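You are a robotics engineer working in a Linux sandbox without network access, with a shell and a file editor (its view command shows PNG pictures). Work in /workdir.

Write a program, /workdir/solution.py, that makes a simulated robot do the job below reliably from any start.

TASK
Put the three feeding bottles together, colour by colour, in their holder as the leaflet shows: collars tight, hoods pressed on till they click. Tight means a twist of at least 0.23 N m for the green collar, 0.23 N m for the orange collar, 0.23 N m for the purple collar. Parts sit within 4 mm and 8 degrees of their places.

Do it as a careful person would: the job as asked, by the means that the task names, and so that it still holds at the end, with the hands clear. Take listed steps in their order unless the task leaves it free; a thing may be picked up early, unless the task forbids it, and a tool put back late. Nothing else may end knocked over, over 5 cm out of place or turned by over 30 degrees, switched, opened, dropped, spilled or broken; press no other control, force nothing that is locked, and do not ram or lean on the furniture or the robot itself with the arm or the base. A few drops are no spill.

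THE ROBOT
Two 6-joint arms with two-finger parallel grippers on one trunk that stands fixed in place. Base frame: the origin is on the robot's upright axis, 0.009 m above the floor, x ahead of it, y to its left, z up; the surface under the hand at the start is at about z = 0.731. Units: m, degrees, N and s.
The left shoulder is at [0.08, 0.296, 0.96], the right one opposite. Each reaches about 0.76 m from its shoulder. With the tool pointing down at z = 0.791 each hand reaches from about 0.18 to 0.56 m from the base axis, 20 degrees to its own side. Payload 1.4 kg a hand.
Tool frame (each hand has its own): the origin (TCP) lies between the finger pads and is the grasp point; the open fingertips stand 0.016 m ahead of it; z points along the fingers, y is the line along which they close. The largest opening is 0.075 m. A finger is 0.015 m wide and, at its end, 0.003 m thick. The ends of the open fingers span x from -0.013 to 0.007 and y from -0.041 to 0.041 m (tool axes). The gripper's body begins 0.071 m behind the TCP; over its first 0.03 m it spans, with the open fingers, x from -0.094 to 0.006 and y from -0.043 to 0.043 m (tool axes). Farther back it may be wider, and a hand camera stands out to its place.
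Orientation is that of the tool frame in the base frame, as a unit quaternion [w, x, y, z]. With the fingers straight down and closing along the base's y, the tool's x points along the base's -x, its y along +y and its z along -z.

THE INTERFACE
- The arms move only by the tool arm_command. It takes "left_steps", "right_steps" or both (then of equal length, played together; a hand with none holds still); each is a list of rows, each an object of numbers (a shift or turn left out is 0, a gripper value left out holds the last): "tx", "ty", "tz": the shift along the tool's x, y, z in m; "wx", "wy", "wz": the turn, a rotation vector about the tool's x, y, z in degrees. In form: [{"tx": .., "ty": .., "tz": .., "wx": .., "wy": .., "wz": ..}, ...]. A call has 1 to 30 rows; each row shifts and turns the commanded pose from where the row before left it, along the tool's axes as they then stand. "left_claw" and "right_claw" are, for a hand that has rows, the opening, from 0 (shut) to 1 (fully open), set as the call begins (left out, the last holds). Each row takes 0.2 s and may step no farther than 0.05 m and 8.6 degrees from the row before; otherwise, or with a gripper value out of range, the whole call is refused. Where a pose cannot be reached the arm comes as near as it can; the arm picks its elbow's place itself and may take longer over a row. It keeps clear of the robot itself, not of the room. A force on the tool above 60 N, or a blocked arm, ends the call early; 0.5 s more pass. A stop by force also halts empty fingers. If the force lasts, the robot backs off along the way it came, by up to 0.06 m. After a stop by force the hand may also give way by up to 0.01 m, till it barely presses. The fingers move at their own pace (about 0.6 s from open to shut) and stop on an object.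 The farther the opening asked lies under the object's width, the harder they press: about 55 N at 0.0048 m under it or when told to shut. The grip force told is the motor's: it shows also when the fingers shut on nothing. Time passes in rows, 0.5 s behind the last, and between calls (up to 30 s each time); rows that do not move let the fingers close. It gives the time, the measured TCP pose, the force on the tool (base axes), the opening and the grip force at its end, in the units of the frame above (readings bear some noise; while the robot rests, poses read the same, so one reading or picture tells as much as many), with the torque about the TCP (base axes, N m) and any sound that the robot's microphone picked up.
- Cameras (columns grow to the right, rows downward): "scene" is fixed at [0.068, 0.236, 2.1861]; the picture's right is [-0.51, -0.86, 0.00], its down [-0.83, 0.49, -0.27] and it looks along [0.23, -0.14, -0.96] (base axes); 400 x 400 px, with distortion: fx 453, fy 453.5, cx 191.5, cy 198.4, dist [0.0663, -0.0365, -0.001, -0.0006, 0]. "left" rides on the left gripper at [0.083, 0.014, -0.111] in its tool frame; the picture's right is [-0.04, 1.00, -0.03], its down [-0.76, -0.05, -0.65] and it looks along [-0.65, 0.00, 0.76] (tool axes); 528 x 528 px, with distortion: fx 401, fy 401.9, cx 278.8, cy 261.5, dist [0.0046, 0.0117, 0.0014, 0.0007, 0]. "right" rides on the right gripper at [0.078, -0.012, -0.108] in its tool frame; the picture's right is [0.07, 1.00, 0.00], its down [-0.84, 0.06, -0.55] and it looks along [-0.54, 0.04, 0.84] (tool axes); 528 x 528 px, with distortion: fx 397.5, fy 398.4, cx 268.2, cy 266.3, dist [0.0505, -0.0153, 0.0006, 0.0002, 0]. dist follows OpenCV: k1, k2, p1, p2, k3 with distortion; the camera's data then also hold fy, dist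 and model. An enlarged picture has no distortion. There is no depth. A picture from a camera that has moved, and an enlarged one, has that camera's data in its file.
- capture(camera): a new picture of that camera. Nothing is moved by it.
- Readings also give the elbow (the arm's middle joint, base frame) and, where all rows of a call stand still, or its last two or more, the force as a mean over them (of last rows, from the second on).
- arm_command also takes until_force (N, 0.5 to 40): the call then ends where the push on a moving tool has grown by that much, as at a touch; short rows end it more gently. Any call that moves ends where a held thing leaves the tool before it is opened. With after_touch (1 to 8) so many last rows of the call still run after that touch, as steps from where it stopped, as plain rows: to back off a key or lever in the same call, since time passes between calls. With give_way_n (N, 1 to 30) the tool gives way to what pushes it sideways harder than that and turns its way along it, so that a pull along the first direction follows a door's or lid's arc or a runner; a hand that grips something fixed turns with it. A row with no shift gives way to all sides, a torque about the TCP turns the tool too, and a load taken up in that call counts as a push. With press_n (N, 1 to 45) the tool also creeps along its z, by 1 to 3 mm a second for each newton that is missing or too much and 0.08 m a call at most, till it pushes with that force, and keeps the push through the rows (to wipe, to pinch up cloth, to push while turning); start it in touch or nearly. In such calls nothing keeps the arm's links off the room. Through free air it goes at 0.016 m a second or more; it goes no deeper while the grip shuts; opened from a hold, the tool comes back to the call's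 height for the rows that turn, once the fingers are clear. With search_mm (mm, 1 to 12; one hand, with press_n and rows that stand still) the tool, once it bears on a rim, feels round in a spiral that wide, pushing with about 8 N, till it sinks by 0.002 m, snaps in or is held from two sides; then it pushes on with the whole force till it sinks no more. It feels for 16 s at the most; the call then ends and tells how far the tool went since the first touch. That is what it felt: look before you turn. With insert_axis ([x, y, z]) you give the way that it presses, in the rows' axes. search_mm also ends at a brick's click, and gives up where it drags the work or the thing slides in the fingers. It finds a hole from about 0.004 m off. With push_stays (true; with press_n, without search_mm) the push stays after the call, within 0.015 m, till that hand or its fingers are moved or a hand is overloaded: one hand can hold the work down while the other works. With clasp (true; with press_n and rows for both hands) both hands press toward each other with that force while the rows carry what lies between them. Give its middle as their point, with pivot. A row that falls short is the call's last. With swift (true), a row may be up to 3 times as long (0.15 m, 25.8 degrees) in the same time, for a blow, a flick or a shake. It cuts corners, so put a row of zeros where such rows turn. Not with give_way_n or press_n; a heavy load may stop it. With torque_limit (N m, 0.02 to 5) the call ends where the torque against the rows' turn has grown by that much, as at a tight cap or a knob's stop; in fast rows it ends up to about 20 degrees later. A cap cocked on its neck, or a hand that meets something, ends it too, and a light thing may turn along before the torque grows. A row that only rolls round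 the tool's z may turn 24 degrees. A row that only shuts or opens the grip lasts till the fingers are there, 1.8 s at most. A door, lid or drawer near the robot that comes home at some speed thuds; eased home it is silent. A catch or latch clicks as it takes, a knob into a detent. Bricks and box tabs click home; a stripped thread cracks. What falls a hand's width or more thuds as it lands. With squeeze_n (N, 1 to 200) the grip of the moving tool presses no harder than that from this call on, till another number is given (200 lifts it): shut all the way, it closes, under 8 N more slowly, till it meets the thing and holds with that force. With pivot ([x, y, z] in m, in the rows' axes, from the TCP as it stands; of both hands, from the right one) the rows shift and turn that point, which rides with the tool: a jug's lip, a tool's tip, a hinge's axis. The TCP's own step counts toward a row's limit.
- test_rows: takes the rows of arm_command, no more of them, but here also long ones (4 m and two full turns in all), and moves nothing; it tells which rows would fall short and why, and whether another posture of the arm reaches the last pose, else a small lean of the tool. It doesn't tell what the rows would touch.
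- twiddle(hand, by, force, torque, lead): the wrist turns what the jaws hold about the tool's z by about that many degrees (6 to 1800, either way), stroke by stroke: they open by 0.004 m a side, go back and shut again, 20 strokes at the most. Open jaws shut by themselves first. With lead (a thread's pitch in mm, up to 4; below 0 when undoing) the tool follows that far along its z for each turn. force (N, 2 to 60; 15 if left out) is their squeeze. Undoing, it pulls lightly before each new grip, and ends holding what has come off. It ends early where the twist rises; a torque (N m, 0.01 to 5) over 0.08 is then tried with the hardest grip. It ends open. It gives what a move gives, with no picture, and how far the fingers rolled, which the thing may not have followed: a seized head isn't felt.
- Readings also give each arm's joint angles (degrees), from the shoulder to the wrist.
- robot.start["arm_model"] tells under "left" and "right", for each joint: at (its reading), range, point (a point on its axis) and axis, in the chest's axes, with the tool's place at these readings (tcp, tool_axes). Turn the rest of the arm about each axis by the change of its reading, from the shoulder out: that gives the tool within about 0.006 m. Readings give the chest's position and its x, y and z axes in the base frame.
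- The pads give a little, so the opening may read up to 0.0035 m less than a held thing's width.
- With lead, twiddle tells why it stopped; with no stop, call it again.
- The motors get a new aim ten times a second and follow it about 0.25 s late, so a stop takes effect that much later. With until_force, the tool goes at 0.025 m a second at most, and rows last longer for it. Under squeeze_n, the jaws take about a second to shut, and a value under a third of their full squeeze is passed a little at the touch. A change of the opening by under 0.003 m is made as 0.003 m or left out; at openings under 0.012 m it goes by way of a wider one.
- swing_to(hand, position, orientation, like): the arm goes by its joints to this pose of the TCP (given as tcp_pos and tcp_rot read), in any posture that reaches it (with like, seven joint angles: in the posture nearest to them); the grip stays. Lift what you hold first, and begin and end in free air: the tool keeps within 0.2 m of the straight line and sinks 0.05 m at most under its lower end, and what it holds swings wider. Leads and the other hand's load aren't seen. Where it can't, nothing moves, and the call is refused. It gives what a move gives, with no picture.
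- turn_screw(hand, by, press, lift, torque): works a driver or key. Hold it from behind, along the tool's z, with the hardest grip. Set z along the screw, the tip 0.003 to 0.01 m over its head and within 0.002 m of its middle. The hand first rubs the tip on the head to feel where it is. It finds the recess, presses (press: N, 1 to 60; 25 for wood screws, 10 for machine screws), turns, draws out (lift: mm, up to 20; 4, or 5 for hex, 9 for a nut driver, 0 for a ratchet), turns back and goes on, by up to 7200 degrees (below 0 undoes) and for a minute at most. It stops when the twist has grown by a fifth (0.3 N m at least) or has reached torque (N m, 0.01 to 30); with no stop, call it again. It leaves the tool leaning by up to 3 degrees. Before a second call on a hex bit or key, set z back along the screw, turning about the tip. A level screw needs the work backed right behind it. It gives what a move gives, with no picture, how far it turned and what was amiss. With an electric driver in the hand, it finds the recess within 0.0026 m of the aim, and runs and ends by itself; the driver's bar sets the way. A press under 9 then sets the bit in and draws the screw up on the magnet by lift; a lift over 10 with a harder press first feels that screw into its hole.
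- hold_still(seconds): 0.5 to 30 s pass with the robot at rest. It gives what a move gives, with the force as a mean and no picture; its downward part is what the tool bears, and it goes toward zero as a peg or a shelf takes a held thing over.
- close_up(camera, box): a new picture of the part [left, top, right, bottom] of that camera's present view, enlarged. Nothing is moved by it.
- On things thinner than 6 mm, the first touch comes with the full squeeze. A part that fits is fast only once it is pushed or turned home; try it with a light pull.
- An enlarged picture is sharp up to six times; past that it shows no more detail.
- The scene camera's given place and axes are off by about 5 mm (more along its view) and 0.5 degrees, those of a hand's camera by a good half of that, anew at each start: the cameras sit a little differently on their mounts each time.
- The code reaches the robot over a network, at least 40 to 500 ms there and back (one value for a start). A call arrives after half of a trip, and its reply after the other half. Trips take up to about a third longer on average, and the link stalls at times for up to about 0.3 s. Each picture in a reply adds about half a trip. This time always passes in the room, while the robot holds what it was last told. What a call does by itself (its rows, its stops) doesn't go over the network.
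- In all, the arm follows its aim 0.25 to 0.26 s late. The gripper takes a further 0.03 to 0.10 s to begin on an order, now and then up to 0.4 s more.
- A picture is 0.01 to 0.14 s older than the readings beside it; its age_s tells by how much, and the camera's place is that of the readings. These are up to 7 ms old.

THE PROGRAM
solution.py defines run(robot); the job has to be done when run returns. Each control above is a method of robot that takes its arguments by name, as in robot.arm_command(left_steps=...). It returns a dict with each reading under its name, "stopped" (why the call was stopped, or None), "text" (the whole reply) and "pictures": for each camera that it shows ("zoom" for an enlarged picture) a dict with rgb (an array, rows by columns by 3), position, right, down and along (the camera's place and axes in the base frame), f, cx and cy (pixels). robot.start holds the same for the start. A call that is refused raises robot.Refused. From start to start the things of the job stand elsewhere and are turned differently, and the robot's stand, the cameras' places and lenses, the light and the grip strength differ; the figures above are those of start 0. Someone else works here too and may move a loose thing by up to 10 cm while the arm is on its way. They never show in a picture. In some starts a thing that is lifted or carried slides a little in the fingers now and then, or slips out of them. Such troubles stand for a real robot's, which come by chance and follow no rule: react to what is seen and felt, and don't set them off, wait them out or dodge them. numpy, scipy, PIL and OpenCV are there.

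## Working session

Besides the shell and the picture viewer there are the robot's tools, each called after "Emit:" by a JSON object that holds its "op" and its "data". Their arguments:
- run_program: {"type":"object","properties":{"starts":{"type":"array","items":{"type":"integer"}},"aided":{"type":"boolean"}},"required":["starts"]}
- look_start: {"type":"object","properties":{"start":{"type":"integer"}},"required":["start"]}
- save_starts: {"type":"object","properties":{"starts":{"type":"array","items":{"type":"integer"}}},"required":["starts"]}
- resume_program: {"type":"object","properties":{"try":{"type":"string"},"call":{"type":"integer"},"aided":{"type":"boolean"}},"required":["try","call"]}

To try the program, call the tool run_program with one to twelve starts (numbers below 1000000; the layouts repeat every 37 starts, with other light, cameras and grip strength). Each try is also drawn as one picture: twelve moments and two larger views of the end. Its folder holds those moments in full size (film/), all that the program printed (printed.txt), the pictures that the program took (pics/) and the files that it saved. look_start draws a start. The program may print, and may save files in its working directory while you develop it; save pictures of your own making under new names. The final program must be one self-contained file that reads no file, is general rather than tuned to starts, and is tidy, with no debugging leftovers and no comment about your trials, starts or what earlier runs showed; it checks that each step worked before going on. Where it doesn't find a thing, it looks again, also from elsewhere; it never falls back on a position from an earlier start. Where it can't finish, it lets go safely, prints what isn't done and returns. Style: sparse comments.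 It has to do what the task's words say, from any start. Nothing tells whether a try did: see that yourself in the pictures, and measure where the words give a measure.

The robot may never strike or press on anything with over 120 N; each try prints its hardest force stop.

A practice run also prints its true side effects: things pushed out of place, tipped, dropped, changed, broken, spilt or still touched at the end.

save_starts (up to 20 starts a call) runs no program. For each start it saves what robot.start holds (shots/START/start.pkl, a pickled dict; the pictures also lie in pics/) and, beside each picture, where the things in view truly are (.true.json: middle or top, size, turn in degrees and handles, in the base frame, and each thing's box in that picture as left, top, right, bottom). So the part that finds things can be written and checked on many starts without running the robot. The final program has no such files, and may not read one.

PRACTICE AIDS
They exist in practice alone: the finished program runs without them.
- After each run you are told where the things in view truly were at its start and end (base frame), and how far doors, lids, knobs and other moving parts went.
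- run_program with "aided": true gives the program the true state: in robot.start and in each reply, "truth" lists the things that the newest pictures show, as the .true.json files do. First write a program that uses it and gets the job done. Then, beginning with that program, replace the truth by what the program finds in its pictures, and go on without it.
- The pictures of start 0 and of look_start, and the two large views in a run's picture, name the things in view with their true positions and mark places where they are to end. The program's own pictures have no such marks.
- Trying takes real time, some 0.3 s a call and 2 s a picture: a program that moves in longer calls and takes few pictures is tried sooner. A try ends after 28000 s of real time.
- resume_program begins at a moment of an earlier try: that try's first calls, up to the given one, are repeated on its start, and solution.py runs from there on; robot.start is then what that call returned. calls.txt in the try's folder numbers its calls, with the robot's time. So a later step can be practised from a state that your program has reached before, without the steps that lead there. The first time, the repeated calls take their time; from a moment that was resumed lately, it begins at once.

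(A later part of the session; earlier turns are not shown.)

```bash
cd /workdir; wc -l src/*; cat src/f_job.py
```

```text
  127 src/a_geometry.py
  321 src/b_vision.py
  308 src/c_world.py
  204 src/d_arm.py
  300 src/e_look.py
  551 src/f_job.py
 1811 total
# ---------------------------------------------------------------- handling

# Where and how hard a part is gripped, the height of its seat, the way down to it, and how proud it may stand there.
Handling = namedtuple("Handling", "height width squeeze seat way proud")
HOW = {"bottle": Handling(0.092, 0.0382, 35, 0.0, 0.032, 0.006),
       "nipple": Handling(0.018, 0.0256, 8, 0.096, 0.016, 0.0022),
       "collar": Handling(0.0105, 0.0484, 200, 0.0935, 0.054, 0.004),
       "hood": Handling(0.025, 0.0481, 35, 0.1024, 0.045, 0.007),
       CLOSED: Handling(0.0975, 0.0484, 200, 0.0, 0.032, 0.006)}
SCREWED_DOWN, PITCH = 0.088, 0.004
TIGHT = 0.23


def pinch(tilt, height=0.0):
    """The pose in the tool frame of something upright that is gripped at a height, the fingers leaning by tilt."""
    return inv(pose(UP * height, attitude(0, tilt * DEG)) @ pose(-PAD))


def centred(T):
    """A held thing's pose, brought into the plane midway between the fingers."""
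    return pose(T[:3, 3] * [1, 0, 1], rot(swing(T[:3, 2], unit(T[:3, 2] * [1, 0, 1]))) @ T[:3, :3])


class Handler(Cell):
    """Takes parts up and puts them down."""

    def grip(self, thing, tilt):
        return pinch(tilt, HOW[thing.kind].height * self.world.scale)

    def gape(self, thing):
        return min(OPEN, HOW[thing.kind].width * self.world.scale + 0.022)

    def stances(self, arm, thing, held, p, hover, turns):
        """Tool poses that have a held thing upright at p, with their joints' room and their clearance."""
        bearing = np.arctan2(*(p - arm.base)[1::-1])
        lead = np.arctan2(*inv(held)[1::-1, 1]) - np.pi / 2
        T = np.array([pose(p, rot(UP * (bearing + a * DEG - lead))) @ inv(held) for a in turns])
        above = np.array([pose(UP * h) @ T for h in (0, hover / 2, hover)])
        ignore = [t for t in self.world.things if t is thing or flat(t.p, p) < 0.022]
        return (T, slack(arm.cal.joints(above)).min(0) / DEG,
                self.clearance(arm, above, self.gape(thing), ignore).min(0))

    def stance(self, arm, thing, held, p, turns=np.arange(-100, 101, 10)):
        T, room, gap = self.stances(arm, thing, held, p, 0.06, turns)
        cost = (turns / 50) ** 2 + (np.maximum(14 - room, 0) / 5) ** 2 + (np.maximum(0.012 - gap, 0) / 0.003) ** 2
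        cost[(room < 0) | (gap < -0.002)] = np.inf
        return cost.min(), T[np.argmin(cost)]

    def plan(self, thing, start, end):
        """The cost, arm and grip of the easiest way to take a thing from one place to another."""
        options = []
        for arm in self.arms:
            for tilt in range(-5, 56, 5):
                held = self.grip(thing, tilt)
                cost = (tilt / 20) ** 2 + self.stance(arm, thing, held, start)[0]
                options.append((cost + (self.stance(arm, thing, held, end)[0] if cost < np.inf else 0), arm, held))
        return min(options, key=lambda o: o[0])

    def hover(self, arm, thing, held, p, height, **choice):
        """Goes over the place p, and gives the attitude in which the held thing would stand there."""
        cost, T = self.stance(arm, thing, held, p, **choice)
        log('hover', arm.name, thing, p, cost, arm.cal.joints(T) / DEG)  #DEV
        if cost == np.inf:
            raise Trouble(f"the {arm.name} arm can't get there with the {thing}")
        self.park(self.other(arm))
        self.go(arm, pose(UP * (height + 0.02)) @ T, None if arm.load else self.gape(thing))
        arm.glide(pose(UP * height) @ T, 0.008)
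        return (T @ held)[:3, :3]

    def rise(self, arm, height):
        arm.glide(pose(UP * height) @ arm.tool, 0.012)

    def shut(self, arm, thing):
        width = HOW[thing.kind].width * self.world.scale
        for _ in range(2):
            arm.jaws(0, HOW[thing.kind].squeeze)
            st(arm, f'shut {width:.4f}')  #DEV
            if width - (0.012 if thing.kind == "nipple" else 0.004) < arm.opening < width + 0.004:
                return
        raise Trouble(f"the {thing} wasn't gripped right")

    def take(self, arm, thing, T):
        """Goes down to the tool pose T, grips the thing and lifts it."""
        arm.glide(pose(UP * 0.012) @ T, 0.006, opening=self.gape(thing))
        arm.settle(T)
        self.world.loosen([thing])
        self.shut(arm, thing)
        arm.load = Load(thing, centred(inv(arm.tool) @ thing.T))
        self.snap(arm); keep(self, arm, thing, arm.load.T)  #DEV
        self.world.remove(thing)
        for stack in self.stacks:
            if thing in stack:
                stack.remove(thing)
        self.rise(arm, 0.045)

    def pick(self, arm, thing, held):
        height = (thing.shape.height - HOW[thing.kind].height) * self.world.scale + 0.025
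        R = self.hover(arm, thing, held, thing.p, height)
        self.look(arm)
        stack = next((s for s in self.stacks if thing in s), None)
        if not self.sight(arm, stack or [thing]):
            if not stack:
                self.world.remove(thing)
            raise Trouble(f"the {thing} isn't where it was")
        self.take(arm, thing, pose(thing.p, R) @ inv(held))

    def regard_load(self, arm, view):
        """Sees how the thing now lies in the fingers."""
        thing, was, mount, s = arm.load.thing, arm.load.T, arm.cal.mount, self.world.scale
        keep(self, arm, thing, was)  #DEV
        soft = thing.kind == "nipple"
        picture = view.picture.squashed(mount[1, :3], np.clip(arm.opening / HOW[thing.kind].width / s, 0.75, 1) if soft else 1)

        def fitted(down, turn):
            T = inv(mount) @ turned(was, np.array([0, turn * DEG, 0]), PAD) @ pose(-UP * down)
            T[:3, 3] = np.linalg.solve(picture.warp, T[:3, 3]) / s
            match = picture.fit(thing.shape, None, T, lean=0.01 if soft else 0.05)
            return match.quality, mount @ pose(picture.warp @ match.T[:3, 3] * s, match.T[:3, :3])

        quality, T = fitted(0, 0)
        log('held', thing, quality, (T[:3, 3] - was[:3, 3]) * 1000, swing(was[:3, 2], T[:3, 2]) / DEG)  #DEV
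        if quality < 0.65:
            best = max((fitted(down, turn) for down in np.arange(-0.003, 0.022, 0.002)
                        for turn in ((0,) if soft else (0, -8, 8))), key=lambda f: f[0])
            quality, T = best if best[0] > quality + 0.12 else (quality, T)
            log('held search', best[0], (best[1][:3, 3] - was[:3, 3]) * 1000, swing(was[:3, 2], best[1][:3, 2]) / DEG)  #DEV
        if soft:
            # A squashed thing's size tells nothing of its distance, so only the line of sight counts.
            middle, axis = apply(T, thing.shape.middle), was[:3, 2]
            ways = np.c_[np.cross([0, 1, 0], axis), axis]
            normal = np.cross([0, 1, 0], middle - mount[:3, 3])
            across, along = normal @ (middle - apply(was, thing.shape.middle)) / (normal @ ways)
            T = pose(ways @ ([0, along] if along < -0.003 else [np.clip(0.6 * across, -0.001, 0.001), 0])) @ was
            log('held soft', across * 1000, along * 1000)  #DEV
        if quality > 0.45:
            arm.load = Load(thing, centred(T))

    def release(self, arm, gape):
        thing = arm.load.thing
        arm.load = None
        arm.jaws(gape)
        self.rise(arm, thing.shape.height - HOW[thing.kind].height + (0.05 if thing.kind == "collar" else 0.025))

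    def spots(self):
        """Places on the bare table between the trays, as free as there are."""
        bench, z = self.world.bench[:3, :3], self.world.height(TABLE)
        places = [np.r_[(self.aisle + bench @ [ahead, aside, 0])[:2], z]
                  for ahead in (0, -0.025, -0.05) for aside in (0, -0.04, 0.04)]
        room = [min(flat(p, t.middle) for t in self.world.things) for p in places]
        return [p for p, r in zip(places, room) if r >= min(0.09, max(room))]

    def set_down(self, arm, p, level, held, **choice):
        thing = arm.load.thing
        T = pose(p, self.hover(arm, thing, held, p, 0.024, **choice)) @ inv(held)
        arm.stoop(T, held[:3, 3], 0.018)
        arm.relax()
        self.world.put(thing, T @ arm.load.T, level)
        self.release(arm, self.gape(thing))

    def put_away(self, arm):
        """Sets the load down on the table, or back on its tray."""
        self.regard_load(arm, self.snap(arm))
        thing, held = arm.load.thing, arm.load.T
        places = [(p, TABLE) for p in self.spots()] + [(thing.p, TRAY)] * (thing.level == TRAY)
        cost, p, level = min(((self.stance(arm, thing, held, p)[0], p, level) for p, level in places), key=lambda o: o[0])
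        if cost < np.inf:
            self.set_down(arm, p, level, held)
        else:
            self.tip_up(arm)

    def stand_up(self, thing):
        """Takes a thing that leans or lies, with the fingers as nearly along its axis as can be, and tips it up."""
        point, axis, options = apply(thing.T, UP * HOW[thing.kind].height * self.world.scale), thing.R[:, 2], []
        for arm in self.arms:
            turns = np.arange(-104, 105, 4)
            headings = np.arctan2(*(point - arm.base)[1::-1]) + turns * DEG
            square = np.abs(np.cos(headings) * axis[1] - np.sin(headings) * axis[0]) < 0.08
            for tilt in range(-45, 46, 3):
                for turn in turns[square][::1 + square.sum() // 8]:
                    cost, T = self.stance(arm, thing, pinch(tilt), point, np.array([turn]))
                    options.append((0.5 * cost + np.arccos(-T[:3, 2] @ axis) / DEG, arm, tilt, turn))
        _, arm, tilt, turn = min(options, key=lambda o: o[0])
        log('stand up', thing, axis, arm.name, tilt, turn, _)  #DEV
        R = self.hover(arm, thing, pinch(tilt), point, 0.05, turns=np.array([turn]))
        was = thing.p
        self.look(arm)
        try:
            self.take(arm, thing, pose(point + thing.p - was, R) @ inv(pinch(tilt)))
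        finally:
            self.world.remove(thing)
        self.tip_up(arm)

    def tip_up(self, arm):
        """Sets the load down as upright as the wrist allows, or else lying sideways, where it is easier to take."""
        thing, H, s, options = arm.load.thing, arm.load.T, self.world.scale, []
        turns, p = np.array([-90, -75, 75, 90]), self.spots()[0]
        for tilt in range(-81, 82, 3):
            A = attitude(0, tilt * DEG)
            R = A @ H[:3, :3]
            held = pinch(tilt, thing.shape.depth(R) * s - A[2] @ (apply(H, thing.shape.middle * s) - PAD))
            for choice in ({"turns": turns}, {})[:1 + (R[2, 2] > 0.9)]:
                cost = self.stance(arm, thing, held, p, **choice)[0]
                options.append((0.3 * cost + np.arccos(np.clip(R[2, 2], -1, 1)) / DEG, held, choice))
        _, held, choice = min(options, key=lambda o: o[0])
        log('tip up', _, np.arccos((inv(held) @ H)[2, 2]) / DEG)  #DEV
        try:
            self.set_down(arm, p, None, held, **choice)
        finally:
            self.world.remove(thing)
        self.hunt(thing)


# ---------------------------------------------------------------- the job

STEPS = ("its bottle isn't in the holder", "its nipple isn't on", "its collar isn't on", "its collar isn't tight",
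         "its collar isn't screwed down", "its hood isn't on")


def stage(stack):
    top = stack[-1]
    return {"ring": 0, "bottle": 1, "nipple": 2, "collar": 4, CLOSED: 5 if top.fast else 3, "hood": 6}[top.kind]


class Job(Handler):
    """Builds a stack of parts in each ring of the holder."""

    def seat(self, stack, thing):
        return stack[0].p + UP * HOW[thing.kind].seat * self.world.scale

    def wanted(self, stack):
        """The loose parts that could go on a stack next."""
        kind = {0: "bottle", 1: "nipple", 2: "collar", 5: "hood"}.get(stage(stack))
        return [t for t in self.parts.get(kind, ()) if t.colour in ("cream", stack[0].colour)
                and not any(t in s for s in self.stacks)]

    def fetch(self, stack):
        """Takes up the next part for a stack; if one arm can't do it all, it first goes by way of the table."""
        thing = min(self.wanted(stack), key=lambda t: (flat(t.p, stack[0].p) > 0.04, flat(t.p, self.left.base)))
        for _ in range(3):
            if thing.R[2, 2] < 1:
                self.stand_up(thing)
        if thing.R[2, 2] < 1:
            raise Trouble(f"the {thing} can't be stood up")
        end = self.seat(stack, thing)
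        cost, arm, held = self.plan(thing, thing.p, end)
        log('plan', thing, cost)  #DEV
        if cost > 9:
            ways = [(self.plan(thing, thing.p, p), self.plan(thing, p, end), p) for p in self.spots()]
            first, second, p = min(ways, key=lambda w: w[0][0] + w[1][0])
            log('relay', first[0], second[0], p)  #DEV
            if max(first[0], second[0]) + 3 < cost:
                _, arm, held = first
                self.pick(arm, thing, held)
                self.set_down(arm, p, TABLE, arm.load.T)
                self.look(arm)
                cost, arm, held = self.plan(thing, thing.p, end)
        self.pick(arm, thing, held)
        return arm

    def misfit(self, view, thing):
        """How well a part is seen on its stack, and how far it is off sideways, in height and in lean."""
        others = view.others(thing)
        match = max((view.picture.fit(thing.shape, colour, view.seen(pose(UP * up) @ thing.T), others, 0.05)
                     for colour in (None, thing.colour) for up in (0, 0.003, -0.003)), key=lambda m: m.quality)
        T, eye = view.placed(match.T), view.camera[:3, 3]
        middle = apply(T, thing.shape.middle)
        sight = unit(middle - eye)
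        aside, up, _ = np.linalg.solve(np.c_[unit(np.cross(UP, sight)), UP, sight], middle - thing.middle)
        log('misfit', thing, match.quality, match.shown, np.array([aside, up, _]) * 1000, swing(UP, T[:3, 2]) / DEG)  #DEV
        return match.quality, abs(aside), up, np.arccos(min(T[2, 2], 1))

    def sits(self, view, thing):
        quality, aside, up, lean = self.misfit(view, thing)
        return quality > 0.5 and aside < 0.003 and abs(up) < (0.004 if thing.fast else 0.0025) and lean < 6 * DEG

    def add(self, stack, thing):
        self.world.mount(thing, stack[0], HOW[thing.kind].seat * self.world.scale)
        stack.append(thing)
        self.world.loosen([s[0] for s in self.stacks])

    def lay_in(self, arm, T):
        """Lays a nipple into a bottle's mouth without pushing it; tells whether it went in."""
        inside = arm.stoop(T, arm.load.T[:3, 3], 0.015) < HOW["nipple"].proud
        arm.relax()
        return inside

    def push_in(self, arm, T):
        """Works a part down into its place with a light push; tells whether it went in."""
        how, p = HOW[arm.load.thing.kind], (T @ arm.load.T)[:3, 3]
        above = pose(UP * how.way * self.world.scale) @ T
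        arm.glide(above)
        arm.settle(above, 0.002, 2)
        arm.settle(pose(UP * min(0.022, how.way / 2)) @ T, tries=1)
        arm.glide(T, 0.002)
        for size in (0, 0.002, 0.004):
            ring = [size * np.array([np.cos(a), np.sin(a), 0]) for a in np.arange(12 if size else 0) * 0.9]
            path = [arm.aim_for(pose(d) @ T, -4 * UP, p) for d in ring + [np.zeros(3)]]
            arm.follow(arm.shaken(arm.ramp(path[0], 3) + path[1:]))
            st(arm, f'push {size}', T)  #DEV
            if (arm.tool @ arm.load.T)[2, 3] < p[2] + how.proud:
                return True
        arm.relax()
        return False

    def lower(self, arm, stack):
        """Brings the load down on a stack, and gives the tool's pose there."""
        thing = arm.load.thing
        height = HOW[thing.kind].way * self.world.scale + 0.008
        R = self.hover(arm, thing, arm.load.T, self.seat(stack, thing), height)
        side = arm.tool[:3, 1] * [1, 1, 0]
        for out, aside in ((0, 0), (-1.5, 0), (1.5, 0), (0, 2), (0, -2))[:5 if thing.kind == "nipple" else 2]:
            self.regard_load(arm, self.look(arm))
            if not self.sight(arm, stack):
                raise Trouble(f"the place for the {thing} isn't where it was")
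            T = pose(self.seat(stack, thing) + (out * np.cross(side, UP) + aside * side) / 1000, R) @ inv(arm.load.T)
            if self.lay_in(arm, T) if thing.kind == "nipple" else self.push_in(arm, T):
                return T
            self.snap(arm); brief(thing.kind[-6:], stack[0].colour + ' feed')  #DEV
            arm.follow(arm.ramp(arm.aim_for(pose(UP * 0.015) @ arm.tool), 4))
            arm.glide(pose(UP * height) @ T, 0.008)
        raise Trouble(f"the {thing} doesn't go down into its place")

    def press_home(self, arm, T):
        arm.jaws(0)
        for force in (10, 16, 24, 32, 40, 48):
            arm.follow(arm.ramp(arm.pressing(T, force), 4))
            st(arm, f'press {force}', T)  #DEV
            if arm.clicked:
                break
        arm.follow(arm.ramp(arm.pressing(T, 3), 5))
        return arm.clicked

    def install(self, stack):
        arm = next((a for a in self.arms if a.load), None) or self.fetch(stack)
        thing, arm.clicked = arm.load.thing, False
        T = self.lower(arm, stack)
        if thing.kind == "hood":
            thing.fast = self.press_home(arm, T)
        if thing.kind != "nipple":
            arm.glide(T)
        self.add(stack, thing)
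        self.release(arm, max(0.06, self.gape(thing)))
        if not self.sits(self.look(arm), thing):
            raise Trouble(f"the {thing} doesn't seem to sit right")
        brief(thing.kind if thing.kind == 'nipple' else str(thing), stack[0].colour + ' feed', 'holder')  #DEV

    def wrench_plan(self, collar, p):
        """The arm, grip and range of turns that suit screwing at p."""
        options, turns = [], np.arange(-60, 61, 5)
        for arm in self.arms:
            for tilt in range(0, 51, 5):
                held = self.grip(collar, tilt)
                _, room, gap = self.stances(arm, collar, held, p, 0.01, turns)
                entry = self.stance(arm, collar, held, p)[0] < np.inf
                ok = np.r_[False, (room > 8) & (gap > 0.002) & entry, False]
                for i, j in np.flatnonzero(np.diff(ok)).reshape(-1, 2):
                    cost = ((tilt - 10) / 15) ** 2 + 200 / (turns[j - 1] - turns[i] + 1) + 30 * flat(p, arm.base)
                    options += [(cost, arm, held, turns[j - 1], turns[i])] * int(j - i > 4)
        if not options:
            raise Trouble(f"the {collar} is out of reach")
        return min(options, key=lambda o: o[0])[1:]

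    def screw_down(self, stack):
        """Runs a collar down stroke by stroke, pressing so that the bottle doesn't turn along."""
        world, (ring, bottle, nipple, collar) = self.world, stack
        rise = UP * (SCREWED_DOWN - 0.001) * world.scale
        arm, held, first, last = self.wrench_plan(collar, ring.p + rise)
        log('wrench', arm.name, first, last, flat(bottle.p, arm.base))  #DEV
        self.hover(arm, collar, held, ring.p + rise, 0.065)
        self.look(arm)
        if not self.sight(arm, stack):
            raise Trouble(f"the {bottle} isn't where it was")
        stroke = self.stances(arm, collar, held, ring.p + rise, 0, np.linspace(first, last, (first - last) // 8 + 2))[0]
        arm.glide(pose(UP * 0.03) @ stroke[0], 0.006)
        for total in range(0, 1000, first - last):
            final = (collar.rise / world.scale - SCREWED_DOWN + 0.0005) / PITCH * 360 < first - last
            if total:
                arm.follow(arm.shaken([arm.aim_for(T) for T in stroke[-2::-1]]))
            arm.settle(stroke[0], 0.002)
            self.shut(arm, collar)
            path = [arm.pressing(T, 18 if total < 720 else 32) for T in stroke]
            arm.follow(arm.ramp(path[0], 3) + path[1:] + path[-1:])
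            st(arm, 'stroke', stroke[-1])  #DEV
            arm.follow(arm.ramp(arm.pressing(stroke[-1], 2), 4))
            arm.glide(stroke[-1])
            arm.jaws(self.gape(collar))
            view = self.snap(arm)
            collar.rise = np.clip(collar.rise + self.misfit(view, collar)[2] - self.misfit(view, nipple)[2],
                                  0.087 * world.scale, 0.095 * world.scale)
            log('total', total + first - last, 'collar at', collar.rise / world.scale * 1000); brief(str(collar), collar.colour + ' feed', 'holder')  #DEV
            if final:
                break
        self.rise(arm, 0.065)
        if collar.rise / world.scale > SCREWED_DOWN + 0.003:
            raise Trouble(f"the {collar} doesn't take the thread")
        for part in (collar, nipple, bottle):
            world.remove(part)
            stack.remove(part)
        self.parts["collar"].remove(collar)
        self.parts["nipple"].remove(nipple)
        bottle.kind = CLOSED
        log('closed', bottle.colour)  #DEV
        self.add(stack, bottle)

    def tighten(self, stack):
        """Lifts a bottle by its collar and twists that tight, while the other hand holds the body."""
        bottle = stack[1]
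        _, arm, held = self.plan(bottle, bottle.p, bottle.p)
        helper = self.other(arm)
        self.pick(arm, bottle, held)
        place = [0.34 - 0.015 * (self.troubles % 3), arm.side * 0.03, self.world.height(TABLE) + 0.205]
        S = pose(place, rot([-arm.side * 38 * DEG, 0, 0]))
        hold = S @ pose(UP * 0.022, attitude(arm.side * 90 * DEG, 100 * DEG)) @ pose(-PAD)
        lead = np.arctan2(*inv(arm.load.T)[1::-1, 1]) - np.pi / 2

        def at(turn):
            return S @ pose(R=rot(UP * ((turn - arm.side * 20) * DEG - lead))) @ inv(arm.load.T)

        self.go(arm, at(25))
        self.regard_load(arm, self.snap(arm))
        arm.settle(at(25), 0.002)
        self.go(helper, hold @ pose(-UP * 0.07), OPEN)
        try:
            helper.glide(hold, 0.006)
            helper.settle(hold, 0.002)
            self.snap(helper); brief(bottle.colour)  #DEV
            self.shut(helper, bottle)
            bottle.fast = self.wring(arm, helper, at, S[:3, 2])
            self.snap(helper); brief(bottle.colour)  #DEV
        finally:
            with suppress(Trouble):
                arm.jaws(0)
            helper.jaws(OPEN)
            helper.glide(hold @ pose(-UP * 0.07), 0.012)
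            self.park(helper)
        self.install(stack)
        if not bottle.fast:
            raise Trouble(f"the {bottle.colour} collar doesn't get tight")

    def wring(self, arm, helper, at, axis):
        """Twists till both hands feel well over the tight torque, taking a new grip where the wrist runs out."""
        for _ in range(8):
            turn, twists = 25, [0]
            while turn > -24 and twists[-1] < 1.6 * TIGHT:
                turn -= 3.5 if twists[-1] < 0.1 else 1.5
                path = arm.ramp(arm.aim_for(at(turn)), 2)
                helper.note(arm.follow(path + path[-1:] * 2))
                twists.append(min(arm.moment @ axis, -helper.moment @ axis))
                log('wring', turn, arm.moment @ axis, -helper.moment @ axis)  #DEV
            arm.relax()
            if twists[-1] >= 1.6 * TIGHT or min(twists[-4:]) > 1.2 * TIGHT:
                return True
            arm.jaws(self.gape(arm.load.thing))
            arm.follow(arm.shaken([arm.aim_for(at(x)) for x in np.linspace(turn, 25, 8)]))
            arm.settle(at(25), 0.002)
            self.shut(arm, arm.load.thing)
        return False

    def inspect(self, stack):
        """Looks a stack over: finds it again if it has been moved, and strikes off what doesn't sit right."""
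        world, ring, base, seen = self.world, stack[0], stack[:2][-1], set()
        for hunted in (False, True):
            for turn, tilt in ((0, 20), (40, 10), (-40, 10)):
                arm = self.viewer(ring.p)
                if self.visit(arm, (base.middle + stack[-1].middle) / 2, 0.24, turn, tilt):
                    view = self.look(arm)
                    seen |= set(stack) & set(view.matches)
                    if seen and self.sits(view, stack[-1]):
                        return
            if seen or hunted:
                break
            for thing in stack:
                world.remove(thing)
            self.hunt(ring, [(t.shape, t.rise) for t in stack[1:]])
            for thing in stack[1:]:
                world.mount(thing, ring, thing.rise)
        for thing in stack[-1 if seen - {ring} else 1:]:
            world.remove(thing)
            stack.remove(thing)

    def free_hands(self):
        """Notes what has slipped out, and lifts the hands clear."""
        world = self.world
        for arm in self.arms:
            with suppress(Trouble):
                arm.relax()
            if arm.load and arm.opening < 0.004:
                st(arm, 'recover'); self.snap(arm); brief(arm.load.thing.kind[-6:])  #DEV
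                world.put(arm.load.thing, arm.tool @ arm.load.T)
                world.remove(arm.load.thing)
                arm.load = None
            if arm.tool[2, 3] < world.height(TRAY) + 0.16:
                if not arm.load:
                    arm.jaws(max(0.05, min(OPEN, arm.opening + 0.02)))
                self.rise(arm, 0.06)

    def recover(self):
        """Empties the hands, checks the stacks and finds whatever has gone astray."""
        self.free_hands()
        for stack in self.stacks:
            self.inspect(stack)
        for arm in self.arms:
            if arm.load:
                self.put_away(arm)
        for thing in self.lost([t for kind in KINDS for t in self.parts[kind]]):
            self.hunt(thing)
            for stack in self.stacks:
                off = np.linalg.norm((thing.p - self.seat(stack, thing)) * [1, 1, 1.4])
                if thing in self.wanted(stack) and thing.R[2, 2] > np.cos(6 * DEG) and off < 0.0035:
                    self.add(stack, thing)

    def assemble(self):
        """Takes the step that is most behind, till a last look shows all three bottles done."""
        self.troubles, unsure = 0, bool(self.lost(sum(self.parts.values(), [])))
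        while self.troubles < 12:
            try:
                if unsure:
                    self.recover()
                stack = min(self.stacks, key=stage)
                if stage(stack) == len(STEPS):
                    return
                {3: self.tighten, 4: self.screw_down}.get(stage(stack), self.install)(stack)
                unsure = min(map(stage, self.stacks)) == len(STEPS)
                if len(set(map(stage, self.stacks))) == 1: checkpoint(self, f's{stage(stack)}')  #DEV
            except Trouble as trouble:
                print(f"{trouble}; looking again")
                log('TROUBLE', trouble); checkpoint(self, 'trouble')  #DEV
                self.troubles, unsure = self.troubles + 1, True

    def finish(self):
        """Lets go of everything, gets the hands clear and tells what isn't done."""
        with suppress(Trouble):
            self.free_hands()
        for arm in self.arms:
            with suppress(Trouble):
                if arm.load:
                    self.put_away(arm)
                self.park(arm)
        for stack in self.stacks:
            print(f"{stack[0].colour}: " + ("done" if stage(stack) == len(STEPS) else "not done, " + STEPS[stage(stack)]))


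def run(robot):
    job = Job(robot)
    try:
        job.survey()
        report(job); checkpoint(job, 'survey')  #DEV
        job.assemble()
    except Trouble as trouble:
        print(trouble)
    job.finish()
```

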